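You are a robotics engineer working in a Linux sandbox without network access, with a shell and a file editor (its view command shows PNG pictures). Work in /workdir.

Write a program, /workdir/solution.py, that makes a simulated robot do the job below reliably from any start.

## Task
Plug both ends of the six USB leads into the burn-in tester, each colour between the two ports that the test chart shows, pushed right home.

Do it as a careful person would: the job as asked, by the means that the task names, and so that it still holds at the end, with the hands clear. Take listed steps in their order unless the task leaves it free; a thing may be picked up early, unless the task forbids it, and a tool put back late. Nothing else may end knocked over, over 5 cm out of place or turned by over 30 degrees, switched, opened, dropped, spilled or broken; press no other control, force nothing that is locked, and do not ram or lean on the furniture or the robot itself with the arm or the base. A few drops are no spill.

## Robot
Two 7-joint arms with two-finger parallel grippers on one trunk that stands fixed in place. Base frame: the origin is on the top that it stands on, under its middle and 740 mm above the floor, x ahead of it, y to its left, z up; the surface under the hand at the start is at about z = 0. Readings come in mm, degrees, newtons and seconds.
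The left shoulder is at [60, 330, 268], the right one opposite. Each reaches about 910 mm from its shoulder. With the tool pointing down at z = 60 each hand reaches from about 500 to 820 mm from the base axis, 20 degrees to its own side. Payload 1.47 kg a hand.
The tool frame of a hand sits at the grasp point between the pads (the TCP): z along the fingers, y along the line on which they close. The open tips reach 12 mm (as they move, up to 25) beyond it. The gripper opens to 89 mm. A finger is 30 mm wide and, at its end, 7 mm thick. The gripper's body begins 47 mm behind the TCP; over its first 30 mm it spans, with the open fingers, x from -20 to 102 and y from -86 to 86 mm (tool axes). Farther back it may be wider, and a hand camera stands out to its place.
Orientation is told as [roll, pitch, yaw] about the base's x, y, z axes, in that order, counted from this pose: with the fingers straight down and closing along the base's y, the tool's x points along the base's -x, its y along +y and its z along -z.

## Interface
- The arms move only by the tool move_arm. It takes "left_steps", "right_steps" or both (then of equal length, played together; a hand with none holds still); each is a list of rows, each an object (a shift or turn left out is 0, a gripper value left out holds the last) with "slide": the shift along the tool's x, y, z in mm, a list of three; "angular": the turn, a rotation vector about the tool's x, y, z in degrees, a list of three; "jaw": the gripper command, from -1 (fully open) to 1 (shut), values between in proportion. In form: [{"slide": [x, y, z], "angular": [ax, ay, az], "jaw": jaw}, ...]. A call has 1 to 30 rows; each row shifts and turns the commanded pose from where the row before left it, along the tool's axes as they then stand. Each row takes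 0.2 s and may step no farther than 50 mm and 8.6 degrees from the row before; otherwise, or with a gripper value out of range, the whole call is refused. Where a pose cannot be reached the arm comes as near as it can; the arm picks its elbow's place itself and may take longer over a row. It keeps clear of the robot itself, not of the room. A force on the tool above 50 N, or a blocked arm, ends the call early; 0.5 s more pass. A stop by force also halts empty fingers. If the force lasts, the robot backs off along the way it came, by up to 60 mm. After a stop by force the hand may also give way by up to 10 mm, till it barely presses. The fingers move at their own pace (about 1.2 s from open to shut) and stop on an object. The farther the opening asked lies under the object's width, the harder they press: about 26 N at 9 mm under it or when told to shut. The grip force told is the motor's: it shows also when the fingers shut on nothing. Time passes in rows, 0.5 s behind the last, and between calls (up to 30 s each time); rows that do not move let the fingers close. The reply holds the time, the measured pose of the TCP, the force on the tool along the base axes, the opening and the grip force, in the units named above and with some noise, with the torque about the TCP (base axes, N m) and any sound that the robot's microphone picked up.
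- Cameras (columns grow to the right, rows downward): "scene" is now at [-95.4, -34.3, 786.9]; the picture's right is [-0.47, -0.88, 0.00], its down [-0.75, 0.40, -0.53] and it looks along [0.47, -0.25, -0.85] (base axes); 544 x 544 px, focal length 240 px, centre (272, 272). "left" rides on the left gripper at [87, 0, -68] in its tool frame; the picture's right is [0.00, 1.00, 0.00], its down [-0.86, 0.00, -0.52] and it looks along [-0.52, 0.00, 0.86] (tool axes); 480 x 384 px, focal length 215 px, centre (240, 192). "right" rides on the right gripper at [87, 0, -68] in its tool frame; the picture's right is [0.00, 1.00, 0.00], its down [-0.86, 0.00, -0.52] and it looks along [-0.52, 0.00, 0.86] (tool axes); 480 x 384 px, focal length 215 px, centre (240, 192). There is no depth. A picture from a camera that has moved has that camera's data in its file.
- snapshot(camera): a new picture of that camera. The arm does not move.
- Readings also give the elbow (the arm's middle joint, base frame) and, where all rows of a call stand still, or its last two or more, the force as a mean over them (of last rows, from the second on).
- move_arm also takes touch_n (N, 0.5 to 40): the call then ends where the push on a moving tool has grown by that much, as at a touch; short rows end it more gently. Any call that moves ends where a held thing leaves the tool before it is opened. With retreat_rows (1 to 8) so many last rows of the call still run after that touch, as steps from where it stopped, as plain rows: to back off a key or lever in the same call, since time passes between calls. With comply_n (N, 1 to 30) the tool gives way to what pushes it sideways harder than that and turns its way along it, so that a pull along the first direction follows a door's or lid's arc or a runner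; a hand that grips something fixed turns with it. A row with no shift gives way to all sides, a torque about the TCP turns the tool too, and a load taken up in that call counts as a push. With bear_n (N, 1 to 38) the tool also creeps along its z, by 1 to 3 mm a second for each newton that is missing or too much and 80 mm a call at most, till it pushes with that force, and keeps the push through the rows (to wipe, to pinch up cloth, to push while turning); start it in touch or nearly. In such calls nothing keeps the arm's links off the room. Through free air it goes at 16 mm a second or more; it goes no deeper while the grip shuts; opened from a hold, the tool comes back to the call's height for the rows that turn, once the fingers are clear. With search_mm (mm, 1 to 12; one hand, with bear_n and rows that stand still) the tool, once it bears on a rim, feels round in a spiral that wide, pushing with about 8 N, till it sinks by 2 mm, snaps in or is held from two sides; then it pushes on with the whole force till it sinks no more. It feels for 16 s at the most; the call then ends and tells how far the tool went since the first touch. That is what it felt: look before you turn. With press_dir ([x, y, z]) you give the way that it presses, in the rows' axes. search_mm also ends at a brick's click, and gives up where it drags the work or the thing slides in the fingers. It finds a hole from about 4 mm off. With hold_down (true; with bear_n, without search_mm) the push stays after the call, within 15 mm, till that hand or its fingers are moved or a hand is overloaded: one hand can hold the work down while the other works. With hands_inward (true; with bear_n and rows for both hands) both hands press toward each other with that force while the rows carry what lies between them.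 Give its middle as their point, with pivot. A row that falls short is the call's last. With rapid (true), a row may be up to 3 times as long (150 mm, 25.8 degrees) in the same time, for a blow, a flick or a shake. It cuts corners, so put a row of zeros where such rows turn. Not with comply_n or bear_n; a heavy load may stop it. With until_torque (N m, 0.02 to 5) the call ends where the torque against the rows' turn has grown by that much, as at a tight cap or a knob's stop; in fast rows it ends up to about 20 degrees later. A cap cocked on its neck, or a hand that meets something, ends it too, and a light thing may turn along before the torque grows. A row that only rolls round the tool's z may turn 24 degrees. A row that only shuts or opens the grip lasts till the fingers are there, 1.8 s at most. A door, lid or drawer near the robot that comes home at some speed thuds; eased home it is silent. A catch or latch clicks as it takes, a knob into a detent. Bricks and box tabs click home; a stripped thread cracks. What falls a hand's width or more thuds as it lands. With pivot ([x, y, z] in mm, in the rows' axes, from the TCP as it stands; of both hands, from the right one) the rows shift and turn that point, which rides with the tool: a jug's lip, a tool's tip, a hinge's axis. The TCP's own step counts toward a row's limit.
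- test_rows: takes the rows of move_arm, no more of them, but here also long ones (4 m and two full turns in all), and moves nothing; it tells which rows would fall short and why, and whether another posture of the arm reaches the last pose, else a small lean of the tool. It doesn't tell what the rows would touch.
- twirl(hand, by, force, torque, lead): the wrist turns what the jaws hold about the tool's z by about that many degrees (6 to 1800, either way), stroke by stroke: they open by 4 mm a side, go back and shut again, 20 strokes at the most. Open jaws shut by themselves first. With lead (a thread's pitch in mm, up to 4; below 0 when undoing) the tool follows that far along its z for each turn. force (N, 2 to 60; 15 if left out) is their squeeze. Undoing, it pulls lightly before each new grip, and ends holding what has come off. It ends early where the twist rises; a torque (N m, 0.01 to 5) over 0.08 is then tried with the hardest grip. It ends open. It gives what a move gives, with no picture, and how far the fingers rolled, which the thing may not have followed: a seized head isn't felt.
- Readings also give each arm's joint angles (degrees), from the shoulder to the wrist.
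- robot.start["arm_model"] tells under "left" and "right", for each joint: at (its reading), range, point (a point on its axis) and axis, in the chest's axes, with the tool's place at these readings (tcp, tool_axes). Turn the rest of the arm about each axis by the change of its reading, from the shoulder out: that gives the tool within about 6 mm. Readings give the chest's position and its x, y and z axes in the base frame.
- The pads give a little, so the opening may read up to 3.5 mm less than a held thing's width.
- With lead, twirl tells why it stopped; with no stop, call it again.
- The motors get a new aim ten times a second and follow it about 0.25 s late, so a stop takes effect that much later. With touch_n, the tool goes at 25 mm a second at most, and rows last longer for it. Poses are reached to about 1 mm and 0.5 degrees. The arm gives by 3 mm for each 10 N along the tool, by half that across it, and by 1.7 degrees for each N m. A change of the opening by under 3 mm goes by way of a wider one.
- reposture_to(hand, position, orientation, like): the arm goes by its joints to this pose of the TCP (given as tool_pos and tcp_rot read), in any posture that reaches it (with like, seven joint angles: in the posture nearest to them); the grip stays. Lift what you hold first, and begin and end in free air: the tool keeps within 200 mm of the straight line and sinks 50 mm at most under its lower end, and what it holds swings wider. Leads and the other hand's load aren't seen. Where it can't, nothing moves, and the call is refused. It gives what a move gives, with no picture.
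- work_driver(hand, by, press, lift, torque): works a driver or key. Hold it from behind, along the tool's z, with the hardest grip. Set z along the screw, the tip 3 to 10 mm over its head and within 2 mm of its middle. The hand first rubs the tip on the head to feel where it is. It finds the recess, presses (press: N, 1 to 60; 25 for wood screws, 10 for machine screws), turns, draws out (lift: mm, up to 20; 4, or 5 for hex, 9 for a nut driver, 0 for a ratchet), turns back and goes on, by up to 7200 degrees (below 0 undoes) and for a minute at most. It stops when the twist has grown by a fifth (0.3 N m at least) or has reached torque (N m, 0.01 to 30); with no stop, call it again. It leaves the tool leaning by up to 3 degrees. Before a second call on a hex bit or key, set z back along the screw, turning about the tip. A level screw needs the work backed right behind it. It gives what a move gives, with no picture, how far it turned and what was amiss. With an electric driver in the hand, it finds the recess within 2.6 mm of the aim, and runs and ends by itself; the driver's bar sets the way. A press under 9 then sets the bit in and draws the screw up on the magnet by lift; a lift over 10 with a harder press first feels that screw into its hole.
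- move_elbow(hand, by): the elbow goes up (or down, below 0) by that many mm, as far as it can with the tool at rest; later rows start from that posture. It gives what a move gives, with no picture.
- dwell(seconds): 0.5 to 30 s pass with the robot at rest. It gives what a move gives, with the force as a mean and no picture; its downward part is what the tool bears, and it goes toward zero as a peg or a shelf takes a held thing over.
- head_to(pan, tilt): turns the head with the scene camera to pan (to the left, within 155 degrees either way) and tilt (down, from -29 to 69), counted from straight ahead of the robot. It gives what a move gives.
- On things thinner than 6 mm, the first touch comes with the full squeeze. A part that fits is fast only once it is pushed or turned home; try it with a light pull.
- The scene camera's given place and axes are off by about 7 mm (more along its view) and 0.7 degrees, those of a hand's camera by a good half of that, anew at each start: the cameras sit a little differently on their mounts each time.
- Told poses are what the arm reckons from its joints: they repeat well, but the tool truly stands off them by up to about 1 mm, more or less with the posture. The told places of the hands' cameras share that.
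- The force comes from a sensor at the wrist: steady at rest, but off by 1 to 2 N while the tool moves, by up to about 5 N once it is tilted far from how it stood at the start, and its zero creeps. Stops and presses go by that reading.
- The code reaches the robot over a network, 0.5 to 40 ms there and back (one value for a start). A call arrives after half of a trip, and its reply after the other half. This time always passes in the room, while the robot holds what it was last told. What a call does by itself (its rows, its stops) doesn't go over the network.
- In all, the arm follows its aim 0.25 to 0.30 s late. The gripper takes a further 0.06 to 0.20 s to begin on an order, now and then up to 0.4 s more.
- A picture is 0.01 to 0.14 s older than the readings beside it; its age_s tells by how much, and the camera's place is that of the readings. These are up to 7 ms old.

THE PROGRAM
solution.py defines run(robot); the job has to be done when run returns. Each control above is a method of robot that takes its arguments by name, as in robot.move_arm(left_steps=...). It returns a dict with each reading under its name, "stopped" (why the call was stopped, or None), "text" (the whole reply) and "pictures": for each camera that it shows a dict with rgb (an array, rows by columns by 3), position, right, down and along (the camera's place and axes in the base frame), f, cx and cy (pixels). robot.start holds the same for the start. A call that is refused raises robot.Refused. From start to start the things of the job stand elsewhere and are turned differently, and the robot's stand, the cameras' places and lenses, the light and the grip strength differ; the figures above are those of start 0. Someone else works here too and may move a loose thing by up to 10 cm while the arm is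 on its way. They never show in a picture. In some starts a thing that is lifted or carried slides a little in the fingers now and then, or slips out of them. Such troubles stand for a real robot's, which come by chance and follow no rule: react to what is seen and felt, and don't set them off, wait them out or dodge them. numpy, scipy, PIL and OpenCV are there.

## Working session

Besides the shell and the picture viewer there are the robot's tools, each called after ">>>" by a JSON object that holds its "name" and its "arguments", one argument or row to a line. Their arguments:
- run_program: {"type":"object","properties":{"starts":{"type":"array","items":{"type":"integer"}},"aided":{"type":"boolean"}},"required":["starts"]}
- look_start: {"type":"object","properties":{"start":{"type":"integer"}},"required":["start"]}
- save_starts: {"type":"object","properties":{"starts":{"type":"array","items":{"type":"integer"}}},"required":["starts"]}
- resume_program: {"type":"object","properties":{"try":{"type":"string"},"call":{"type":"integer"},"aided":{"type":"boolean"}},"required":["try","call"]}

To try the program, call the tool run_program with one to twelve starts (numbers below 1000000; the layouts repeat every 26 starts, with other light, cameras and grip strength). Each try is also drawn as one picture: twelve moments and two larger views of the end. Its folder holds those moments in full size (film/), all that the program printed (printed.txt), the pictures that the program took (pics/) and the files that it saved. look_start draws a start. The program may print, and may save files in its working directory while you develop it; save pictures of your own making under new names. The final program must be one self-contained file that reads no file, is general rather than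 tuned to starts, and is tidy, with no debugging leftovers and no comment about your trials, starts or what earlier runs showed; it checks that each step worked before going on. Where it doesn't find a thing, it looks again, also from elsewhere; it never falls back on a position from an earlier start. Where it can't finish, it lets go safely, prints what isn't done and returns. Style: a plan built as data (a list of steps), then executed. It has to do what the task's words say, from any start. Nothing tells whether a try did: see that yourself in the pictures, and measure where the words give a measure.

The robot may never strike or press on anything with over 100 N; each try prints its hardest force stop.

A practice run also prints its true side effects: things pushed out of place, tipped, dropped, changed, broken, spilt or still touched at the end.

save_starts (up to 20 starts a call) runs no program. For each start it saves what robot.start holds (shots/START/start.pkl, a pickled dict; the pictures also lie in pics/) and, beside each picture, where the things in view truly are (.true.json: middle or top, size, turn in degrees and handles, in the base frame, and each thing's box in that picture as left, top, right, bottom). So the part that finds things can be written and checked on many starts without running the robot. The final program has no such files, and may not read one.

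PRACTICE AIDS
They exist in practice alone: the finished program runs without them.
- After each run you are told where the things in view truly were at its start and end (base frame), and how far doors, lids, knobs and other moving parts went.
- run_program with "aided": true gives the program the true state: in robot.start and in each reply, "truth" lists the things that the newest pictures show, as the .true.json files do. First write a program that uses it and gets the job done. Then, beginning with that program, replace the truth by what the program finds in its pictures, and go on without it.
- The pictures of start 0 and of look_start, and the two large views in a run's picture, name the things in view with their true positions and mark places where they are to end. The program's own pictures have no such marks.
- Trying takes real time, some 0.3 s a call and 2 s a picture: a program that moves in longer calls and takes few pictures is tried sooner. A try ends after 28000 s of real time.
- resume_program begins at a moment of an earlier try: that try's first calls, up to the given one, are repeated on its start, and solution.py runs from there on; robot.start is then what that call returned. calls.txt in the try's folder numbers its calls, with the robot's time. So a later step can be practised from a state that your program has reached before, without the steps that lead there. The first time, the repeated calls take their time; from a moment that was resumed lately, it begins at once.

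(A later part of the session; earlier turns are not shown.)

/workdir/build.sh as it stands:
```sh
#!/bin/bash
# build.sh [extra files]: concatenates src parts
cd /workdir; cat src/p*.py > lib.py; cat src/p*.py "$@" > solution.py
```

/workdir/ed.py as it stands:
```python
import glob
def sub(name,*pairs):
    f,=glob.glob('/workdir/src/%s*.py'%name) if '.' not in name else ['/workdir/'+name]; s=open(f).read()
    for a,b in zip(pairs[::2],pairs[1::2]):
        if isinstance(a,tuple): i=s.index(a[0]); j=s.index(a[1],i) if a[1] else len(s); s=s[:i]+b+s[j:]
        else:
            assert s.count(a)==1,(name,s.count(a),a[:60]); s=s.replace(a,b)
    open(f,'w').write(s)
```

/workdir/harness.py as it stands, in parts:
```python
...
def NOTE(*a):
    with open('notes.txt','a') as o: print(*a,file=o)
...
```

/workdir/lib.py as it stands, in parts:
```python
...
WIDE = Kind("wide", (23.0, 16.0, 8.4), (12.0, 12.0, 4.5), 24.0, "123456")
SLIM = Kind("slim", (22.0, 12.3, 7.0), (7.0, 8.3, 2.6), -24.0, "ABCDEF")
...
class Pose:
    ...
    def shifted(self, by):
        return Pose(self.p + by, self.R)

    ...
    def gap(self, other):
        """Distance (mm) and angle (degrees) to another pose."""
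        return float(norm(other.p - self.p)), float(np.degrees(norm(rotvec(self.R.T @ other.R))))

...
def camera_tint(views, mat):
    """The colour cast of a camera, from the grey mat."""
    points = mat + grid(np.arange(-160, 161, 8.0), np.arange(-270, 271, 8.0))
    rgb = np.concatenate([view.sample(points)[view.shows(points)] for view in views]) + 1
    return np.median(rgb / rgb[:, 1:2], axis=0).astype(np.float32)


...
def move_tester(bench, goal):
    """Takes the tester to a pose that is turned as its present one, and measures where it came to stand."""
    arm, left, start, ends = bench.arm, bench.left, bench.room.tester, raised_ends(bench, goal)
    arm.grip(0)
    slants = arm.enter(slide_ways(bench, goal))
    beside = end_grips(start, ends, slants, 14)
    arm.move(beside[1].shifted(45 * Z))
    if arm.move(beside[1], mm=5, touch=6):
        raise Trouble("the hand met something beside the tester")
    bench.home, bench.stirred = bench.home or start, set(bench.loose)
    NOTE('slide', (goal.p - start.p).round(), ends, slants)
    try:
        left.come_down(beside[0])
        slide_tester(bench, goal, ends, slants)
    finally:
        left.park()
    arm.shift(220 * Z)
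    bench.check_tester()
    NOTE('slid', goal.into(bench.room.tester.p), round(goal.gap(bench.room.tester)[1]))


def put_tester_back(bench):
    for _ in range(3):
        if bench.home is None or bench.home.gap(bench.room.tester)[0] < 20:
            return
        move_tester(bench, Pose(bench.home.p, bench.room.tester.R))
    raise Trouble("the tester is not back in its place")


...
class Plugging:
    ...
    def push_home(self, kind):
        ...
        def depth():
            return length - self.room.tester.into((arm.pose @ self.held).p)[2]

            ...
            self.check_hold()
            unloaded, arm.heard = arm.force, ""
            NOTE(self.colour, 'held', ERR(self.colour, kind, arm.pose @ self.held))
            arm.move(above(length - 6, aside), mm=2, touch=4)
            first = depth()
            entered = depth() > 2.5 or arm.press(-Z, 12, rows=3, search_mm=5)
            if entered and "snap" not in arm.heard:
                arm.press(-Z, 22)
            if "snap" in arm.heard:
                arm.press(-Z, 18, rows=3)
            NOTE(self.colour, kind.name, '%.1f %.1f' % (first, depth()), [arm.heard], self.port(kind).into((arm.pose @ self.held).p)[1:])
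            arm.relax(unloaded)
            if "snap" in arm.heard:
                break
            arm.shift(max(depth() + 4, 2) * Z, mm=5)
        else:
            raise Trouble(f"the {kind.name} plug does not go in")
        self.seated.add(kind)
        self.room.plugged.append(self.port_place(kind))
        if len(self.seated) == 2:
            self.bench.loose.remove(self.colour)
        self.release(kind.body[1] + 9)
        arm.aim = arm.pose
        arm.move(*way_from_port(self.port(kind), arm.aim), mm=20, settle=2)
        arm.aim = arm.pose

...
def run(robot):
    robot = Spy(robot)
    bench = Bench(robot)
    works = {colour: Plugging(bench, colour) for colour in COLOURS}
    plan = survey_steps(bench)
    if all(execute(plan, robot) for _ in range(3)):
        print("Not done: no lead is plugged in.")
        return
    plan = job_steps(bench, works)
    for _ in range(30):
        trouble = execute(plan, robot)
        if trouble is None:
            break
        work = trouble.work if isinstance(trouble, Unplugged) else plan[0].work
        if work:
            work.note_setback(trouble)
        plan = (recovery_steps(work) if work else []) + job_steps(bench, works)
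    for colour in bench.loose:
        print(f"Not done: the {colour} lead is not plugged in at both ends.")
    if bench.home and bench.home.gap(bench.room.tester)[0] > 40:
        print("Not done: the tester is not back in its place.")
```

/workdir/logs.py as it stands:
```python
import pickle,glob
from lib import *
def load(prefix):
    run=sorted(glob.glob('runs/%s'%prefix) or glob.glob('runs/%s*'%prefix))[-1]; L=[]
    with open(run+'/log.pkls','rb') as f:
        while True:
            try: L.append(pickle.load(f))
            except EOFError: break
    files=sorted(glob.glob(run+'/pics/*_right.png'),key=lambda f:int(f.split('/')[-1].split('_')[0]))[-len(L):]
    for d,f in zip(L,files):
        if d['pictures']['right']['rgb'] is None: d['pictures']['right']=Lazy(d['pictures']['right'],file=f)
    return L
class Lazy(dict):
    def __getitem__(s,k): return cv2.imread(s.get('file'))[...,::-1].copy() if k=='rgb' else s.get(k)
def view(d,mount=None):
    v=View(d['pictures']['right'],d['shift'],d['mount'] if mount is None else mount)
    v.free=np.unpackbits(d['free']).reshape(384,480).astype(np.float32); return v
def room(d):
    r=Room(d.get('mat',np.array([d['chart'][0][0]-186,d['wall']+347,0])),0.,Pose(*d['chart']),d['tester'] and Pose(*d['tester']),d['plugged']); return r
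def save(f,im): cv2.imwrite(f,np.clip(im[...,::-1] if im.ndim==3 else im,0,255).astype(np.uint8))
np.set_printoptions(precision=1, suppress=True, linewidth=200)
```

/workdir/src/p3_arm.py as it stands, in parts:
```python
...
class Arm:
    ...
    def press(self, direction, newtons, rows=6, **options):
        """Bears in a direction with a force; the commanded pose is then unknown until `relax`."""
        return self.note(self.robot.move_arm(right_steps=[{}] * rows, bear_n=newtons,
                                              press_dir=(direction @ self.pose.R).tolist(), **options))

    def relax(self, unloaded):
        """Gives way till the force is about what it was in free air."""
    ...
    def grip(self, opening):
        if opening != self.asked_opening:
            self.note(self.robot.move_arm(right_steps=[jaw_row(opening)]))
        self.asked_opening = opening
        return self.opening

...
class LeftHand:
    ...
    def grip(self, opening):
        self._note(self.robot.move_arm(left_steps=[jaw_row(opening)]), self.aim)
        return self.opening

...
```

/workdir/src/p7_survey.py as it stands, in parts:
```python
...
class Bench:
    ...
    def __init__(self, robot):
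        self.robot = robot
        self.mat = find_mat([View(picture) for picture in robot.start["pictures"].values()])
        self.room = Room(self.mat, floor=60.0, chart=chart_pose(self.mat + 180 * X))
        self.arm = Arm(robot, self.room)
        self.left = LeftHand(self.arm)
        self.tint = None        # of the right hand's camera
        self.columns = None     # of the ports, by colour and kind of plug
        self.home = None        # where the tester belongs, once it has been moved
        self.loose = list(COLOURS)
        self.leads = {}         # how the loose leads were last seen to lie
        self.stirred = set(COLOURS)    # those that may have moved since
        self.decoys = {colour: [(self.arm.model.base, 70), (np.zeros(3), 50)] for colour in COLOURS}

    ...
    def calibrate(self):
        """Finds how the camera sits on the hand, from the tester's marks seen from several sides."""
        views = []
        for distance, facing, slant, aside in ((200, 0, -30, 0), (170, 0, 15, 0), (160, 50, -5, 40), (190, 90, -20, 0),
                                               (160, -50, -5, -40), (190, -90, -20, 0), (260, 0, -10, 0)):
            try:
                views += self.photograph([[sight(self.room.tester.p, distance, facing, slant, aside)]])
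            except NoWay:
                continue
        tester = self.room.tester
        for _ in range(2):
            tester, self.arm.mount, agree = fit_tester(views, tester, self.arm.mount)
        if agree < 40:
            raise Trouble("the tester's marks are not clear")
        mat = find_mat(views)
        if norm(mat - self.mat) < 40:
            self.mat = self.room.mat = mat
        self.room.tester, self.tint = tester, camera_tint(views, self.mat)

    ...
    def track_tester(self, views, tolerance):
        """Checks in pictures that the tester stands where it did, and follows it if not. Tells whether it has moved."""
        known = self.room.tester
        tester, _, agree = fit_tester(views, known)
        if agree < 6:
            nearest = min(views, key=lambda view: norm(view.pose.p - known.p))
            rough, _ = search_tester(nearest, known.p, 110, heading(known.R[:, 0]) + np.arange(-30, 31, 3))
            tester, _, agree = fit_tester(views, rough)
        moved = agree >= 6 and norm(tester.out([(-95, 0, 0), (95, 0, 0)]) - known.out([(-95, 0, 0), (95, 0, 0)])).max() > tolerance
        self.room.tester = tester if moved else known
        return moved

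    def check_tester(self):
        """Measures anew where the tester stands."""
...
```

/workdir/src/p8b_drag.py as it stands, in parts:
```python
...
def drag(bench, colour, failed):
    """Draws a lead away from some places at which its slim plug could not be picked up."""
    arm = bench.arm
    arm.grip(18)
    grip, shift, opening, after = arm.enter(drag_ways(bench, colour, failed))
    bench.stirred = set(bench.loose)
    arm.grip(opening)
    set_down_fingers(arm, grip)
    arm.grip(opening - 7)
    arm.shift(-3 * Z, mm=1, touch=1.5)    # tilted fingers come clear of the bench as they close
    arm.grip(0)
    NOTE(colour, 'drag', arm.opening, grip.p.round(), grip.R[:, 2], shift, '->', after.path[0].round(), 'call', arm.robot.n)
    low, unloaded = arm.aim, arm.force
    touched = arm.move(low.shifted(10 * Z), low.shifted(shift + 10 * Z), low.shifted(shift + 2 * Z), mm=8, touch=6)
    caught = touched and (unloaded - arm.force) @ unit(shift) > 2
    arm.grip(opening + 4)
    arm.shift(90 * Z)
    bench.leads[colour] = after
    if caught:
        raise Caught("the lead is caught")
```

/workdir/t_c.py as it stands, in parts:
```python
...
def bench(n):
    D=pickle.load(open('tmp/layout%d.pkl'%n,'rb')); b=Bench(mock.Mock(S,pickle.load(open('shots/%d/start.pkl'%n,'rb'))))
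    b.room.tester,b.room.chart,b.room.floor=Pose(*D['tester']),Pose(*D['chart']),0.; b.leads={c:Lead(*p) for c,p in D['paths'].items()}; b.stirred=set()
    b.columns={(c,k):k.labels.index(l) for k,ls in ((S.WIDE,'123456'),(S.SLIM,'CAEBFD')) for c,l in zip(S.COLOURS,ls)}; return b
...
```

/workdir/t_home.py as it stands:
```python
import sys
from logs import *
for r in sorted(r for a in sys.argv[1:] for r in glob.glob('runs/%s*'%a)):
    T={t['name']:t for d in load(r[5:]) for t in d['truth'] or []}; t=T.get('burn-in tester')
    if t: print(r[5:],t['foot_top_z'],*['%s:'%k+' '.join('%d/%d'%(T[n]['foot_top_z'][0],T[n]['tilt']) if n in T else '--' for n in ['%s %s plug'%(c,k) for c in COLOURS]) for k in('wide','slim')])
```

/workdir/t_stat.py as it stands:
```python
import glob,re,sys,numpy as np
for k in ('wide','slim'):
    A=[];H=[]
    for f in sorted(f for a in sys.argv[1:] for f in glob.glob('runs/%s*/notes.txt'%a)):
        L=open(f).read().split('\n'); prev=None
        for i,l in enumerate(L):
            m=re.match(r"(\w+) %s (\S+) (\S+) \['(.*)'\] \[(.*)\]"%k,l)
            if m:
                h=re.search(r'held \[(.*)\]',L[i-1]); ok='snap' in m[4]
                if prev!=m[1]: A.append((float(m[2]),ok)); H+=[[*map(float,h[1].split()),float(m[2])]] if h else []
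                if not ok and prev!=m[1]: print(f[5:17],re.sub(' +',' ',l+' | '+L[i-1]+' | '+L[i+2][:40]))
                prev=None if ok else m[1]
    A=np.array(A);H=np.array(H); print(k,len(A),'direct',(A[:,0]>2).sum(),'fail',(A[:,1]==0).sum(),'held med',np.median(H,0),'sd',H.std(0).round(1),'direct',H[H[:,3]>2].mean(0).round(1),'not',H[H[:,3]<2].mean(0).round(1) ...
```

```bash
cd /workdir; export OMP_NUM_THREADS=1 OPENBLAS_NUM_THREADS=1
cat > e1.py <<'E'
from ed import sub
sub('p8c',"""            if "snap" in arm.heard:
                arm.press(-Z, 18, rows=3)
""","""            if "snap" in arm.heard and kind is SLIM:
                arm.press(-Z, 18, rows=3)
""","""        self.seated.add(kind)
""","""        if kind is WIDE:    # it may wedge short of home; a fresh grip lets it straighten
            arm.grip(kind.body[1] + 6)
            arm.grip(0)
            first = depth()
            arm.press(-Z, 25)
            NOTE(self.colour, 'again', '%.1f %.1f' % (first, depth()), arm.force - unloaded)
            arm.relax(unloaded)
        self.seated.add(kind)
""")
sub('p7',"# where the tester belongs, once it has been moved","# where the tester belongs",
"        self.room.tester, self.tint = tester, camera_tint(views, self.mat)","        self.room.tester, self.home, self.tint = tester, tester, camera_tint(views, self.mat)",
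"        self.room.tester = tester if moved else known\n","""        self.room.tester = tester if moved else known
        if self.room.tester.gap(known)[0] > 40:    # someone else has given it a new place
            self.home = self.home.shifted(tester.p - known.p)
""")
sub('p8a',"    bench.home, bench.stirred = bench.home or start, set(bench.loose)\n","    bench.stirred = set(bench.loose)\n",
"bench.home is None or bench.home.gap(bench.room.tester)[0] < 20","bench.home.gap(bench.room.tester)[0] < 25")
sub('p9',"if bench.home and bench.home.gap","if bench.home.gap")
E
python e1.py; ./build.sh harness.py; cat tmp/all.txt; pgrep -f t_all | wc -l
```

```text
035_start104 n=12 T0.8/7.0
035_start108 n=23 8:red[4, 19, 6] T0.7/1.8
035_start110 n=21 
035_start113 n=42 15:black[6, 17, 5] 27:black[6, 28, 4] 41:black[6, 24, 4] 47:yellow[5, 17, 4] 47:black[5, 22, 5] 69:black[5, 22, 5] 75:blue[4, 18, 7] 75:black[5, 24, 5] 81:blue[5, 19, 7] 81:black[5, 23, 5] 98:black[5, 23, 5] 104:black[6, 35, 6]
035_start117 n=17 69:red[3, 27, 6] 78:red[3, 35, 6] 87:red[3, 18, 6]
035_start119 n=6 T1.7/1.3
3
```

```bash
cd /workdir; export OMP_NUM_THREADS=1 OPENBLAS_NUM_THREADS=1; pkill -f t_all; timeout 400 python t_mock.py 5 15 | cut -c1-400; (sh -c 'python t_mock.py > tmp/mock.txt 2>&1; python t_all.py 036_start144 > tmp/all.txt' > /dev/null 2>&1 &)
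```

```text
5 [cpu 29 t 870 gap 13] whi:drag(i8,tilt6,80,40) whi yel bla gre blu red:TILT(28,-101)20/4/-15 red put:SLIDE(-28,101)20/4/-15
15 [cpu 96 t 1338 gap 13] bla:drag(i23,tilt0,80,-120) bla yel blu gre red:TILT(-1,-134)20/4/-15 red:drag(i20,tilt0,100,160) red whi:SLIDE(27,30)20/4/-15 whi:drag(i0,tilt25,60,60) whi put:SLIDE(-26,104)20/4/-15
```

>>> {"name": "run_program", "arguments": {
  "starts": [161,171,175,178,181,170,174,160,169,156,159,172],
  "aided": true
}}

```text
start 161: the program ran to its end; ended at 1375 s after 805 calls; force stops 0; side effects: none; picture: runs/042_start161/film.png
truly, at the start (base frame, mm): red usb lead middle [388.0, -238.0, 2.0]; red wide plug middle [527.0, -266.0, 4.0], turned -101.0 degrees; red slim plug middle [251.0, -210.0, 4.0], turned -102.0 degrees; yellow usb lead middle [273.0, -535.0, 2.0]; yellow wide plug middle [413.0, -543.0, 4.0], turned -85.0 degrees; green usb lead middle [297.0, -108.0, 2.0]; green wide plug middle [439.0, -102.0, 4.0], turned -88.0 degrees; green slim plug middle [158.0, -114.0, 4.0], turned -88.0 degrees; blue usb lead middle [398.0, -608.0, 2.0]; blue wide plug middle [540.0, -604.0, 4.0], turned -88.0 degrees; blue slim plug middle [258.0, -612.0, 4.0], turned -88.0 degrees; white usb lead middle [286.0, -173.0, 2.0]; white wide plug middle [425.0, -139.0, 4.0], turned -76.0 degrees; white slim plug middle [151.0, -206.0, 4.0], turned -76.0 degrees; black usb lead middle [359.0, -521.0, 3.0]; black wide plug middle [499.0, -497.0, 4.0], turned -81.0 degrees
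truly, at the end (base frame, mm): red usb lead middle [403.0, -286.0, 128.0]; red wide plug middle [393.0, -237.0, 57.0], turned -72.0 degrees; red slim plug middle [369.0, -324.0, 58.0], turned -72.0 degrees; yellow usb lead middle [387.0, -262.0, 134.0]; yellow wide plug middle [404.0, -273.0, 57.0], turned -74.0 degrees; yellow slim plug middle [346.0, -251.0, 58.0], turned -75.0 degrees; green usb lead middle [427.0, -371.0, 82.0]; green wide plug middle [415.0, -310.0, 57.0], turned -74.0 degrees; green slim plug middle [390.0, -397.0, 58.0], turned -74.0 degrees; blue usb lead middle [406.0, -302.0, 127.0]; blue wide plug middle [426.0, -346.0, 57.0], turned -75.0 degrees; blue slim plug middle [357.0, -287.0, 58.0], turned -75.0 degrees; white usb lead middle [441.0, -430.0, 70.0]; white wide plug middle [436.0, -383.0, 57.0], turned -73.0 degrees; white slim plug middle [402.0, -433.0, 58.0], turned -74.0 degrees; black usb lead middle [432.0, -363.0, 122.0]
white lead: push the wide plug home: the wide plug does not go in 145
white lead: get the tester out of the way: the lead is not to be seen 751

start 171: the program ran to its end; ended at 2596 s after 1593 calls; force stops 0; side effects: none; picture: runs/042_start171/film.png
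truly, at the start (base frame, mm): red usb lead middle [250.0, -293.0, 2.0]; red wide plug middle [384.0, -342.0, 4.0], turned -110.0 degrees; yellow wide plug middle [284.0, -541.0, 5.0], turned -75.0 degrees; green usb lead middle [218.0, -54.0, 2.0]; green wide plug middle [356.0, -90.0, 4.0], turned -105.0 degrees; blue usb lead middle [265.0, -572.0, 3.0]; blue wide plug middle [404.0, -596.0, 4.0], turned -102.0 degrees; white usb lead middle [252.0, -213.0, 2.0]; white wide plug middle [388.0, -253.0, 4.0], turned -105.0 degrees; white slim plug middle [118.0, -173.0, 4.0], turned -106.0 degrees; test chart middle [569.0, -349.0, 133.0], turned -89.0 degrees; small round bulb middle [415.0, -1.0, 44.0], turned -90.0 degrees; plug-in lamp holder middle [345.0, -1.0, 39.0], turned -90.0 degrees; lamp parts block middle [345.0, -1.0, 14.0], turned -90.0 degrees; heat guard middle [275.0, -1.0, 24.0], turned -90.0 degrees; heat knob middle [400.0, 83.0, 9.0], turned -90.0 degrees
truly, at the end (base frame, mm): red usb lead middle [284.0, -289.0, 95.0]; red wide plug middle [282.0, -231.0, 57.0], turned -80.0 degrees; red slim plug middle [246.0, -314.0, 58.0], turned -82.0 degrees; yellow usb lead middle [285.0, -246.0, 117.0]; yellow wide plug middle [288.0, -269.0, 57.0], turned -82.0 degrees; yellow slim plug middle [235.0, -238.0, 58.0], turned -81.0 degrees; green usb lead middle [310.0, -352.0, 100.0]; green wide plug middle [294.0, -307.0, 58.0], turned -80.0 degrees; green slim plug middle [258.0, -389.0, 58.0], turned -80.0 degrees; blue usb lead middle [285.0, -294.0, 87.0]; blue wide plug middle [300.0, -344.0, 58.0], turned -82.0 degrees; blue slim plug middle [240.0, -276.0, 58.0], turned -81.0 degrees; white usb lead middle [292.0, -400.0, 135.0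]; white wide plug middle [306.0, -381.0, 58.0], turned -82.0 degrees; white slim plug middle [264.0, -427.0, 58.0], turned -81.0 degrees; black usb lead middle [301.0, -341.0, 91.0]
  REPOSTURE off [ 39.  -0.  21. 164.  50. -61. 137.] [ 11.   0.  49. 164.  50. -62. 136.]
  REPOSTURE off [ 101.  -62.  -44.  106.  -20.   74. -118.] [  70.  -39.  -41.  107.   14.   72. -144.]
yellow lead: push the wide plug home: the wide plug does not go in 324
yellow lead: push the wide plug home: the wide plug does not go in 359
yellow lead: push the wide plug home: the wide plug does not go in 392
green lead: push the wide plug home: the wide plug does not go in 572
  STOP 1122 move_arm stopped in row 8 (left hand): the arm was blocked (hand on something outside); the commanded pose is now the measured one [296.4, -484.5, 43.9] [-29, -4, -2, 156, -5, 41, -34] [-0.6, -3.6, -1.5]
red lead: bring the slim plug within reach: the arm fell short of its way 730
white lead: pick it up: the slim plug is not where it was 1055
white lead: pick it up: the slim plug is not where it was 1104
check the ports: a black plug is not in its port 1368
black lead: unplug it: the arm has no room for it 1378
black lead: unplug it: the arm has no room for it 1388
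black lead: unplug it: the arm has no room for it 1398
black lead: unplug it: the arm has no room for it 1408
black lead: unplug it: the arm has no room for it 1418
black lead: unplug it: the arm has no room for it 1428
black lead: unplug it: the arm has no room for it 1438
black lead: unplug it: the arm has no room for it 1448
black lead: unplug it: the arm has no room for it 1458
black lead: unplug it: the arm has no room for it 1468
black lead: unplug it: the arm has no room for it 1478
black lead: unplug it: the arm has no room for it 1488
black lead: unplug it: the arm has no room for it 1498
black lead: unplug it: the arm has no room for it 1508
black lead: unplug it: the arm has no room for it 1518
black lead: unplug it: the arm has no room for it 1528
black lead: unplug it: the arm has no room for it 1538
black lead: unplug it: the arm has no room for it 1548
black lead: unplug it: the arm has no room for it 1558
black lead: unplug it: the arm has no room for it 1568
black lead: unplug it: the arm has no room for it 1578
black lead: unplug it: the arm has no room for it 1588
Not done: the black lead is not plugged in at both ends.

start 175: the program ran to its end; ended at 2011 s after 1189 calls; force stops 0; side effects: none; picture: runs/042_start175/film.png
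truly, at the start (base frame, mm): red usb lead middle [319.0, -332.0, 2.0]; red wide plug middle [462.0, -333.0, 5.0], turned -90.0 degrees; red slim plug middle [180.0, -332.0, 4.0], turned -90.0 degrees; yellow usb lead middle [390.0, -614.0, 2.0]; yellow wide plug middle [532.0, -606.0, 4.0], turned -87.0 degrees; yellow slim plug middle [251.0, -621.0, 4.0], turned -87.0 degrees; green usb lead middle [272.0, -210.0, 3.0]; green wide plug middle [414.0, -207.0, 5.0], turned -90.0 degrees; green slim plug middle [132.0, -215.0, 4.0], turned -88.0 degrees; blue usb lead middle [281.0, -593.0, 2.0]; blue wide plug middle [423.0, -579.0, 4.0], turned -84.0 degrees; blue slim plug middle [143.0, -606.0, 4.0], turned -84.0 degrees; white usb lead middle [318.0, -223.0, 2.0]; white wide plug middle [447.0, -161.0, 4.0], turned -65.0 degrees; white slim plug middle [192.0, -282.0, 4.0], turned -65.0 degrees; black usb lead middle [345.0, -448.0, 2.0]
truly, at the end (base frame, mm): red usb lead middle [300.0, -366.0, 130.0]; red wide plug middle [322.0, -341.0, 58.0], turned -103.0 degrees; red slim plug middle [257.0, -403.0, 62.0], turned -102.0 degrees; yellow usb lead middle [309.0, -365.0, 131.0]; yellow wide plug middle [313.0, -378.0, 58.0], turned -104.0 degrees; yellow slim plug middle [275.0, -329.0, 61.0], turned -104.0 degrees; green usb lead middle [287.0, -470.0, 127.0]; green wide plug middle [304.0, -415.0, 59.0], turned -102.0 degrees; green slim plug middle [240.0, -478.0, 63.0], turned -102.0 degrees; blue usb lead middle [300.0, -406.0, 132.0]; blue wide plug middle [296.0, -452.0, 59.0], turned -105.0 degrees; blue slim plug middle [266.0, -366.0, 61.0], turned -105.0 degrees; white usb lead middle [276.0, -492.0, 135.0]; white wide plug middle [287.0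, -488.0, 60.0], turned -102.0 degrees; white slim plug middle [232.0, -514.0, 63.0], turned -102.0 degrees; black usb lead middle [372.0, -455.0, 2.0]
green lead: pick it up: the arm has no room for it 139
green lead: pick it up: the arm has no room for it 185
yellow lead: push the wide plug home: the wide plug does not go in 269
white lead: pick it up: the arm fell short of its way 414
black lead: get the tester out of the way: there is no place for the tester 534
black lead: get the tester out of the way: there is no place for the tester 559
red lead: push the wide plug home: the wide plug does not go in 715
red lead: get the tester out of the way: the lead is not to be seen 791
black lead: get the tester out of the way: there is no place for the tester 962
black lead: get the tester out of the way: there is no place for the tester 987
black lead: get the tester out of the way: there is no place for the tester 1018
black lead: get the tester out of the way: there is no place for the tester 1048
black lead: get the tester out of the way: there is no place for the tester 1079
black lead: get the tester out of the way: there is no place for the tester 1109
black lead: get the tester out of the way: there is no place for the tester 1139
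Not done: the black lead is not plugged in at both ends.

start 178: the program ran to its end; ended at 1186 s after 723 calls; force stops 0; side effects: none; picture: runs/042_start178/film.png
truly, at the start (base frame, mm): red usb lead middle [251.0, -225.0, 2.0]; red wide plug middle [392.0, -207.0, 4.0], turned -83.0 degrees; red slim plug middle [113.0, -243.0, 4.0], turned -83.0 degrees; yellow usb lead middle [269.0, -546.0, 2.0]; yellow wide plug middle [398.0, -605.0, 4.0], turned -114.0 degrees; yellow slim plug middle [142.0, -489.0, 4.0], turned -114.0 degrees; green usb lead middle [333.0, -114.0, 2.0]; green wide plug middle [473.0, -137.0, 4.0], turned -99.0 degrees; blue usb lead middle [307.0, -691.0, 2.0]; blue wide plug middle [449.0, -701.0, 4.0], turned -94.0 degrees; blue slim plug middle [168.0, -681.0, 4.0], turned -94.0 degrees; white usb lead middle [385.0, -184.0, 2.0]; white wide plug middle [525.0, -210.0, 4.0], turned -100.0 degrees; white slim plug middle [248.0, -159.0, 4.0], turned -100.0 degrees; black usb lead middle [244.0, -593.0, 4.0]; black wide plug middle [382.0, -559.0, 5.0], turned -77.0 degrees
truly, at the end (base frame, mm): red usb lead middle [383.0, -368.0, 85.0]; red wide plug middle [406.0, -325.0, 57.0], turned -120.0 degrees; red slim plug middle [326.0, -366.0, 58.0], turned -119.0 degrees; yellow usb lead middle [391.0, -333.0, 133.0]; yellow wide plug middle [387.0, -358.0, 57.0], turned -122.0 degrees; yellow slim plug middle [364.0, -301.0, 58.0], turned -121.0 degrees; green usb lead middle [336.0, -437.0, 121.0]; green wide plug middle [368.0, -391.0, 57.0], turned -120.0 degrees; green slim plug middle [288.0, -432.0, 58.0], turned -120.0 degrees; blue usb lead middle [374.0, -384.0, 124.0]; blue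 wide plug middle [348.0, -424.0, 57.0], turned -119.0 degrees; blue slim plug middle [345.0, -334.0, 58.0], turned -120.0 degrees; white usb lead middle [311.0, -473.0, 132.0]; white wide plug middle [329.0, -456.0, 57.0], turned -119.0 degrees; white slim plug middle [268.0, -465.0, 58.0], turned -119.0 degrees; black usb lead middle [326.0, -441.0, 91.0]

start 181: the program ran to its end; ended at 1343 s after 806 calls; force stops 0; side effects: none; picture: runs/042_start181/film.png
truly, at the start (base frame, mm): red usb lead middle [257.0, -195.0, 2.0]; red wide plug middle [399.0, -181.0, 4.0], turned -84.0 degrees; red slim plug middle [119.0, -208.0, 4.0], turned -84.0 degrees; yellow usb lead middle [163.0, -577.0, 2.0]; yellow wide plug middle [305.0, -582.0, 4.0], turned -91.0 degrees; green usb lead middle [171.0, -123.0, 2.0]; green wide plug middle [303.0, -72.0, 4.0], turned -70.0 degrees; green slim plug middle [39.0, -167.0, 4.0], turned -73.0 degrees; blue usb lead middle [252.0, -592.0, 2.0]; blue wide plug middle [395.0, -587.0, 4.0], turned -88.0 degrees; blue slim plug middle [113.0, -597.0, 4.0], turned -88.0 degrees; white usb lead middle [233.0, -114.0, 4.0]; white wide plug middle [374.0, -126.0, 4.0], turned -90.0 degrees; white slim plug middle [95.0, -100.0, 4.0], turned -93.0 degrees; black wide plug middle [350.0, -509.0, 4.0], turned -100.0 degrees; test chart middle [558.0, -387.0, 133.0], turned -90.0 degrees
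truly, at the end (base frame, mm): red usb lead middle [307.0, -299.0, 78.0]; red wide plug middle [287.0, -250.0, 57.0], turned -72.0 degrees; red slim plug middle [266.0, -337.0, 58.0], turned -72.0 degrees; yellow usb lead middle [293.0, -281.0, 127.0]; yellow wide plug middle [299.0, -286.0, 57.0], turned -72.0 degrees; yellow slim plug middle [241.0, -265.0, 58.0], turned -72.0 degrees; green usb lead middle [326.0, -372.0, 126.0]; green wide plug middle [312.0, -322.0, 57.0], turned -71.0 degrees; green slim plug middle [290.0, -409.0, 58.0], turned -72.0 degrees; blue usb lead middle [303.0, -320.0, 127.0]; blue wide plug middle [324.0, -358.0, 57.0], turned -72.0 degrees; blue slim plug middle [253.0, -301.0, 58.0], turned -72.0 degrees; white usb lead middle [329.0, -415.0, 134.0]; white wide plug middle [336.0, -394.0, 57.0], turned -70.0 degrees; white slim plug middle [302.0, -445.0, 58.0], turned -71.0 degrees; black usb lead middle [324.0, -384.0, 125.0]
  REPOSTURE off [ 43. -56.   6. 125.   2.  67.  19.] [ 100.  -28.  -14.   93.  146.  -80. -129.]

start 170: the program ran to its end; ended at 1381 s after 790 calls; force stops 0; side effects: none; picture: runs/042_start170/film.png
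truly, at the start (base frame, mm): red usb lead middle [335.0, -251.0, 2.0]; red wide plug middle [477.0, -255.0, 5.0], turned -91.0 degrees; red slim plug middle [195.0, -247.0, 4.0], turned -92.0 degrees; yellow usb lead middle [339.0, -544.0, 2.0]; yellow wide plug middle [482.0, -543.0, 4.0], turned -90.0 degrees; yellow slim plug middle [200.0, -545.0, 4.0], turned -90.0 degrees; green usb lead middle [396.0, -72.0, 2.0]; green wide plug middle [539.0, -73.0, 4.0], turned -91.0 degrees; green slim plug middle [257.0, -70.0, 4.0], turned -91.0 degrees; blue usb lead middle [227.0, -623.0, 2.0]; blue wide plug middle [369.0, -613.0, 4.0], turned -86.0 degrees; blue slim plug middle [88.0, -633.0, 4.0], turned -86.0 degrees; white usb lead middle [396.0, -121.0, 2.0]; white wide plug middle [539.0, -116.0, 4.0], turned -88.0 degrees; white slim plug middle [257.0, -126.0, 4.0], turned -88.0 degrees; black usb lead middle [333.0, -411.0, 2.0]
truly, at the end (base frame, mm): red usb lead middle [373.0, -288.0, 128.0]; red wide plug middle [383.0, -240.0, 57.0], turned -94.0 degrees; red slim plug middle [327.0, -311.0, 58.0], turned -95.0 degrees; yellow usb lead middle [364.0, -262.0, 136.0]; yellow wide plug middle [379.0, -278.0, 57.0], turned -96.0 degrees; yellow slim plug middle [335.0, -235.0, 58.0], turned -97.0 degrees; green usb lead middle [362.0, -358.0, 131.0]; green wide plug middle [376.0, -315.0, 57.0], turned -94.0 degrees; green slim plug middle [320.0, -386.0, 58.0], turned -94.0 degrees; blue usb lead middle [373.0, -310.0, 127.0]; blue wide plug middle [372.0, -353.0, 57.0], turned -97.0 degrees; blue slim plug middle [331.0, -273.0, 58.0], turned -97.0 degrees; white usb lead middle [360.0, -405.0, 132.0]; white wide plug middle [368.0, -391.0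, 57.0], turned -94.0 degrees; white slim plug middle [317.0, -424.0, 60.0], turned -93.0 degrees; black usb lead middle [348.0, -387.0, 128.0]

start 174: the program ran to its end; ended at 1366 s after 793 calls; force stops 0; side effects: none; picture: runs/042_start174/film.png
truly, at the start (base frame, mm): red usb lead middle [254.0, -179.0, 2.0]; red wide plug middle [391.0, -139.0, 4.0], turned -74.0 degrees; red slim plug middle [120.0, -219.0, 4.0], turned -74.0 degrees; yellow usb lead middle [246.0, -441.0, 2.0]; yellow wide plug middle [381.0, -486.0, 4.0], turned -108.0 degrees; green usb lead middle [264.0, -10.0, 2.0]; green wide plug middle [398.0, -56.0, 4.0], turned -109.0 degrees; green slim plug middle [132.0, 35.0, 4.0], turned -109.0 degrees; blue usb lead middle [268.0, -568.0, 2.0]; blue wide plug middle [407.0, -598.0, 4.0], turned -102.0 degrees; white usb lead middle [243.0, -97.0, 2.0]; white wide plug middle [386.0, -93.0, 4.0], turned -88.0 degrees; white slim plug middle [104.0, -102.0, 4.0], turned -88.0 degrees; black usb lead middle [328.0, -373.0, 2.0]; black wide plug middle [470.0, -382.0, 4.0], turned -94.0 degrees; black slim plug middle [189.0, -364.0, 4.0], turned -94.0 degrees
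truly, at the end (base frame, mm): red usb lead middle [340.0, -260.0, 86.0]; red wide plug middle [321.0, -214.0, 57.0], turned -77.0 degrees; red slim plug middle [290.0, -299.0, 58.0], turned -76.0 degrees; yellow usb lead middle [320.0, -234.0, 131.0]; yellow wide plug middle [329.0, -251.0, 57.0], turned -78.0 degrees; yellow slim plug middle [273.0, -224.0, 58.0], turned -79.0 degrees; green usb lead middle [346.0, -336.0, 125.0]; green wide plug middle [337.0, -288.0, 57.0], turned -77.0 degrees; green slim plug middle [305.0, -373.0, 58.0], turned -77.0 degrees; blue usb lead middle [328.0, -287.0, 129.0]; blue wide plug middle [345.0, -326.0, 57.0], turned -78.0 degrees; blue slim plug middle [281.0, -261.0, 58.0], turned -79.0 degrees; white usb lead middle [342.0, -385.0, 135.0]; white wide plug middle [352.0, -362.0, 57.0], turned -78.0 degrees; white slim plug middle [313.0, -410.0, 58.0], turned -76.0 degrees; black usb lead middle [346.0, -357.0, 128.0]

start 160: the program ran to its end; ended at 1661 s after 972 calls; force stops 0; side effects: none; picture: runs/042_start160/film.png
truly, at the start (base frame, mm): red usb lead middle [269.0, -394.0, 2.0]; red wide plug middle [408.0, -363.0, 4.0], turned -78.0 degrees; red slim plug middle [133.0, -424.0, 4.0], turned -78.0 degrees; yellow usb lead middle [227.0, -697.0, 3.0]; yellow wide plug middle [369.0, -682.0, 4.0], turned -86.0 degrees; yellow slim plug middle [90.0, -717.0, 4.0], turned -82.0 degrees; green usb lead middle [220.0, -172.0, 2.0]; green wide plug middle [363.0, -174.0, 4.0], turned -91.0 degrees; green slim plug middle [81.0, -171.0, 4.0], turned -91.0 degrees; blue usb lead middle [189.0, -693.0, 2.0]; blue wide plug middle [321.0, -746.0, 4.0], turned -108.0 degrees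; blue slim plug middle [60.0, -647.0, 4.0], turned -100.0 degrees; white usb lead middle [178.0, -242.0, 2.0]; white wide plug middle [320.0, -235.0, 4.0], turned -87.0 degrees; black usb lead middle [284.0, -563.0, 2.0]; black wide plug middle [427.0, -569.0, 4.0], turned -93.0 degrees
truly, at the end (base frame, mm): red usb lead middle [267.0, -400.0, 129.0]; red wide plug middle [275.0, -352.0, 57.0], turned -89.0 degrees; red slim plug middle [227.0, -429.0, 58.0], turned -89.0 degrees; yellow usb lead middle [266.0, -368.0, 132.0]; yellow wide plug middle [275.0, -390.0, 57.0], turned -89.0 degrees; yellow slim plug middle [226.0, -353.0, 58.0], turned -90.0 degrees; green usb lead middle [261.0, -460.0, 131.0]; green wide plug middle [276.0, -428.0, 57.0], turned -89.0 degrees; green slim plug middle [228.0, -505.0, 58.0], turned -87.0 degrees; blue usb lead middle [267.0, -422.0, 129.0]; blue wide plug middle [276.0, -466.0, 57.0], turned -91.0 degrees; blue slim plug middle [227.0, -391.0, 58.0], turned -91.0 degrees; white usb lead middle [263.0, -525.0, 134.0]; white wide plug middle [276.0, -504.0, 57.0], turned -89.0 degrees; white slim plug middle [228.0, -543.0, 58.0], turned -88.0 degrees; black usb lead middle [259.0, -461.0, 87.0]
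  STOP 1244 move_arm stopped in row 8 (left hand): the arm was blocked (hand on something outside); the commanded pose is now the measured one [356.7, -674.1, 46.6] [-37, 22, -9, 119, -6, 52, -42] [0.3, -1.0, 1.2]
  STOP 1256 move_arm stopped in row 8 (left hand): the arm was blocked (hand on something outside); the commanded pose is now the measured one [355.2, -676.2, 46.1] [-37, 22, -9, 120, -7, 51, -42] [0.8, -2.3, 0.7]
red lead: get the tester out of the way: the hands lost the tester 742
red lead: draw the right hand off: the arm fell short of its way 744

start 169: the program ran to its end; ended at 1125 s after 685 calls; force stops 0; side effects: none; picture: runs/042_start169/film.png
truly, at the start (base frame, mm): red usb lead middle [314.0, -233.0, 2.0]; red wide plug middle [454.0, -203.0, 4.0], turned -78.0 degrees; yellow wide plug middle [427.0, -504.0, 4.0], turned -94.0 degrees; green usb lead middle [270.0, -15.0, 2.0]; green wide plug middle [410.0, -41.0, 4.0], turned -101.0 degrees; green slim plug middle [133.0, 11.0, 4.0], turned -101.0 degrees; blue usb lead middle [435.0, -559.0, 2.0]; blue wide plug middle [577.0, -548.0, 4.0], turned -86.0 degrees; white usb lead middle [384.0, -62.0, 2.0]; white wide plug middle [518.0, -13.0, 4.0], turned -70.0 degrees; white slim plug middle [252.0, -109.0, 4.0], turned -70.0 degrees; black usb lead middle [316.0, -495.0, 2.0]; black wide plug middle [453.0, -456.0, 4.0], turned -81.0 degrees; test chart middle [610.0, -272.0, 133.0], turned -91.0 degrees; plug-in lamp holder middle [395.0, 49.0, 39.0], turned -90.0 degrees; small round bulb middle [465.0, 49.0, 44.0], turned -90.0 degrees
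truly, at the end (base frame, mm): red usb lead middle [342.0, -242.0, 127.0]; red wide plug middle [335.0, -192.0, 57.0], turned -78.0 degrees; red slim plug middle [305.0, -276.0, 58.0], turned -77.0 degrees; yellow usb lead middle [330.0, -206.0, 132.0]; yellow wide plug middle [344.0, -229.0, 57.0], turned -78.0 degrees; yellow slim plug middle [288.0, -202.0, 58.0], turned -78.0 degrees; green usb lead middle [347.0, -309.0, 133.0]; green wide plug middle [352.0, -266.0, 57.0], turned -77.0 degrees; green slim plug middle [321.0, -351.0, 58.0], turned -76.0 degrees; blue usb lead middle [346.0, -258.0, 126.0]; blue wide plug middle [360.0, -303.0, 57.0], turned -78.0 degrees; blue slim plug middle [296.0, -239.0, 58.0], turned -78.0 degrees; white usb lead middle [360.0, -364.0, 134.0]; white wide plug middle [368.0, -340.0, 57.0], turned -79.0 degrees; white slim plug middle [329.0, -387.0, 58.0], turned -76.0 degrees; black usb lead middle [359.0, -334.0, 128.0]

start 156: the program ran to its end; ended at 985 s after 534 calls; force stops 1, the hardest at 342 N; side effects: lt white c is still touched; picture: runs/042_start156/film.png
truly, at the start (base frame, mm): red usb lead middle [333.0, -276.0, 2.0]; red wide plug middle [476.0, -279.0, 4.0], turned -91.0 degrees; yellow usb lead middle [441.0, -594.0, 2.0]; yellow wide plug middle [578.0, -554.0, 4.0], turned -74.0 degrees; yellow slim plug middle [307.0, -633.0, 4.0], turned -74.0 degrees; green usb lead middle [303.0, -37.0, 2.0]; green wide plug middle [431.0, -99.0, 4.0], turned -116.0 degrees; blue usb lead middle [310.0, -527.0, 2.0]; blue wide plug middle [443.0, -478.0, 4.0], turned -70.0 degrees; white usb lead middle [319.0, -139.0, 2.0]; white wide plug middle [460.0, -161.0,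 4.0], turned -99.0 degrees; black usb lead middle [309.0, -385.0, 2.0]; black wide plug middle [443.0, -339.0, 5.0], turned -71.0 degrees; plug-in lamp holder middle [445.0, -1.0, 39.0], turned -90.0 degrees; heat guard middle [375.0, -1.0, 24.0], turned -90.0 degrees; small round bulb middle [515.0, -1.0, 44.0], turned -90.0 degrees
truly, at the end (base frame, mm): red usb lead middle [324.0, -265.0, 2.0]; red wide plug middle [464.0, -280.0, 4.0], turned -91.0 degrees; red slim plug middle [191.0, -272.0, 4.0], turned -68.0 degrees; yellow usb lead middle [441.0, -594.0, 2.0]; yellow wide plug middle [578.0, -554.0, 4.0], turned -74.0 degrees; yellow slim plug middle [307.0, -633.0, 4.0], turned -74.0 degrees; green usb lead middle [303.0, -37.0, 2.0]; green wide plug middle [431.0, -99.0, 4.0], turned -116.0 degrees; blue usb lead middle [367.0, -279.0, 66.0]; blue wide plug middle [353.0, -382.0, 9.0], turned -116.0 degrees; white usb lead middle [319.0, -328.0, 368.0]; white wide plug middle [323.0, -326.0, 227.0], turned -46.0 degrees; black usb lead middle [277.0, -375.0, 2.0]; black wide plug middle [416.0, -346.0, 4.0], turned -79.0 degrees; black slim plug middle [157.0, -435.0, 4.0], turned -48.0 degrees; burn-in tester middle [300.0, -296.0, 26.0], turned -123.0 degrees
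the hanging wide plug: the fingers missed the wide plug 178
white lead: take the hanging wide plug: the fingers missed the wide plug 192
white lead: take it from the left hand: the fingers missed the slim plug 202
white lead: take the hanging wide plug: the fingers missed the wide plug 218
white lead: take the hanging wide plug: the fingers missed the wide plug 232
white lead: take it from the left hand: the fingers missed the slim plug 241
white lead: take the hanging wide plug: the fingers missed the wide plug 257
white lead: take the hanging wide plug: the fingers missed the wide plug 271
white lead: take it from the left hand: the fingers missed the slim plug 278
white lead: take the hanging wide plug: the fingers missed the wide plug 294
white lead: take the hanging wide plug: the fingers missed the wide plug 308
white lead: take it from the left hand: the fingers missed the slim plug 317
white lead: take the hanging wide plug: the fingers missed the wide plug 333
white lead: take the hanging wide plug: the fingers missed the wide plug 347
white lead: take it from the left hand: the fingers missed the slim plug 354
white lead: take the hanging wide plug: the fingers missed the wide plug 370
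white lead: take the hanging wide plug: the fingers missed the wide plug 384
white lead: take it from the left hand: the fingers missed the slim plug 391
white lead: take the hanging wide plug: the fingers missed the wide plug 407
white lead: take the hanging wide plug: the fingers missed the wide plug 421
white lead: take it from the left hand: the fingers missed the slim plug 428
white lead: take the hanging wide plug: the fingers missed the wide plug 444
white lead: take the hanging wide plug: the fingers missed the wide plug 458
white lead: take it from the left hand: the fingers missed the slim plug 465
white lead: take the hanging wide plug: the fingers missed the wide plug 481
white lead: take the hanging wide plug: the fingers missed the wide plug 495
white lead: take it from the left hand: the fingers missed the slim plug 504
white lead: take the hanging wide plug: the fingers missed the wide plug 520
white lead: take the hanging wide plug: the fingers missed the wide plug 534
Not done: the red lead is not plugged in at both ends.
Not done: the yellow lead is not plugged in at both ends.
Not done: the green lead is not plugged in at both ends.
Not done: the white lead is not plugged in at both ends.
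Not done: the black lead is not plugged in at both ends.

start 159: the program ran to its end; ended at 1283 s after 765 calls; force stops 0; side effects: none; picture: runs/042_start159/film.png
truly, at the start (base frame, mm): red usb lead middle [374.0, -229.0, 2.0]; red wide plug middle [510.0, -271.0, 5.0], turned -105.0 degrees; red slim plug middle [241.0, -194.0, 4.0], turned -98.0 degrees; yellow usb lead middle [330.0, -510.0, 2.0]; yellow wide plug middle [458.0, -574.0, 4.0], turned -117.0 degrees; green usb lead middle [263.0, -88.0, 2.0]; green wide plug middle [405.0, -100.0, 4.0], turned -95.0 degrees; blue usb lead middle [511.0, -612.0, 2.0]; blue wide plug middle [653.0, -605.0, 4.0], turned -87.0 degrees; blue slim plug middle [372.0, -620.0, 4.0], turned -87.0 degrees; white usb lead middle [301.0, -225.0, 4.0]; white wide plug middle [443.0, -215.0, 4.0], turned -85.0 degrees; black usb lead middle [388.0, -490.0, 3.0]; black wide plug middle [530.0, -481.0, 4.0], turned -87.0 degrees; black slim plug middle [249.0, -498.0, 4.0], turned -88.0 degrees; small round bulb middle [515.0, -1.0, 44.0], turned -90.0 degrees
truly, at the end (base frame, mm): red usb lead middle [420.0, -313.0, 130.0]; red wide plug middle [427.0, -273.0, 57.0], turned -92.0 degrees; red slim plug middle [376.0, -348.0, 58.0], turned -92.0 degrees; yellow usb lead middle [422.0, -297.0, 129.0]; yellow wide plug middle [426.0, -311.0, 57.0], turned -91.0 degrees; yellow slim plug middle [379.0, -271.0, 58.0], turned -92.0 degrees; green usb lead middle [424.0, -407.0, 116.0]; green wide plug middle [425.0, -349.0, 57.0], turned -92.0 degrees; green slim plug middle [373.0, -424.0, 58.0], turned -91.0 degrees; blue usb lead middle [420.0, -338.0, 127.0]; blue wide plug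 middle [423.0, -387.0, 57.0], turned -94.0 degrees; blue slim plug middle [378.0, -309.0, 58.0], turned -94.0 degrees; white usb lead middle [407.0, -451.0, 134.0]; white wide plug middle [422.0, -425.0, 57.0], turned -91.0 degrees; white slim plug middle [372.0, -461.0, 58.0], turned -91.0 degrees; black usb lead middle [418.0, -412.0, 123.0]
black lead: pick it up: the lead is caught 426

start 172: the program ran to its end; ended at 1011 s after 595 calls; force stops 0; side effects: none; picture: runs/042_start172/film.png
truly, at the start (base frame, mm): red usb lead middle [295.0, -128.0, 2.0]; red wide plug middle [436.0, -111.0, 4.0], turned -83.0 degrees; red slim plug middle [156.0, -144.0, 4.0], turned -83.0 degrees; yellow usb lead middle [301.0, -517.0, 2.0]; yellow wide plug middle [443.0, -535.0, 4.0], turned -97.0 degrees; green usb lead middle [444.0, -8.0, 2.0]; green wide plug middle [579.0, 36.0, 4.0], turned -69.0 degrees; green slim plug middle [309.0, -43.0, 4.0], turned -74.0 degrees; blue usb lead middle [419.0, -559.0, 2.0]; blue wide plug middle [561.0, -575.0, 4.0], turned -96.0 degrees; blue slim plug middle [281.0, -544.0, 4.0], turned -96.0 degrees; white usb lead middle [355.0, -70.0, 2.0]; white wide plug middle [497.0, -59.0, 4.0], turned -85.0 degrees; white slim plug middle [216.0, -82.0, 4.0], turned -85.0 degrees; black usb lead middle [318.0, -374.0, 2.0]; black wide plug middle [454.0, -332.0, 4.0], turned -73.0 degrees
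truly, at the end (base frame, mm): red usb lead middle [347.0, -264.0, 77.0]; red wide plug middle [369.0, -202.0, 57.0], turned -105.0 degrees; red slim plug middle [304.0, -263.0, 58.0], turned -106.0 degrees; yellow usb lead middle [350.0, -217.0, 135.0]; yellow wide plug middle [360.0, -238.0, 57.0], turned -105.0 degrees; yellow slim plug middle [322.0, -189.0, 58.0], turned -106.0 degrees; green usb lead middle [332.0, -312.0, 130.0]; green wide plug middle [350.0, -275.0, 57.0], turned -104.0 degrees; green slim plug middle [284.0, -337.0, 58.0], turned -103.0 degrees; blue usb lead middle [350.0, -271.0, 125.0]; blue wide plug middle [341.0, -312.0, 57.0], turned -105.0 degrees; blue slim plug middle [313.0, -226.0, 58.0], turned -105.0 degrees; white usb lead middle [321.0, -363.0, 131.0]; white wide plug middle [331.0, -349.0, 57.0], turned -104.0 degrees; white slim plug middle [275.0, -373.0, 58.0], turned -103.0 degrees; black usb lead middle [317.0, -344.0, 132.0]
```

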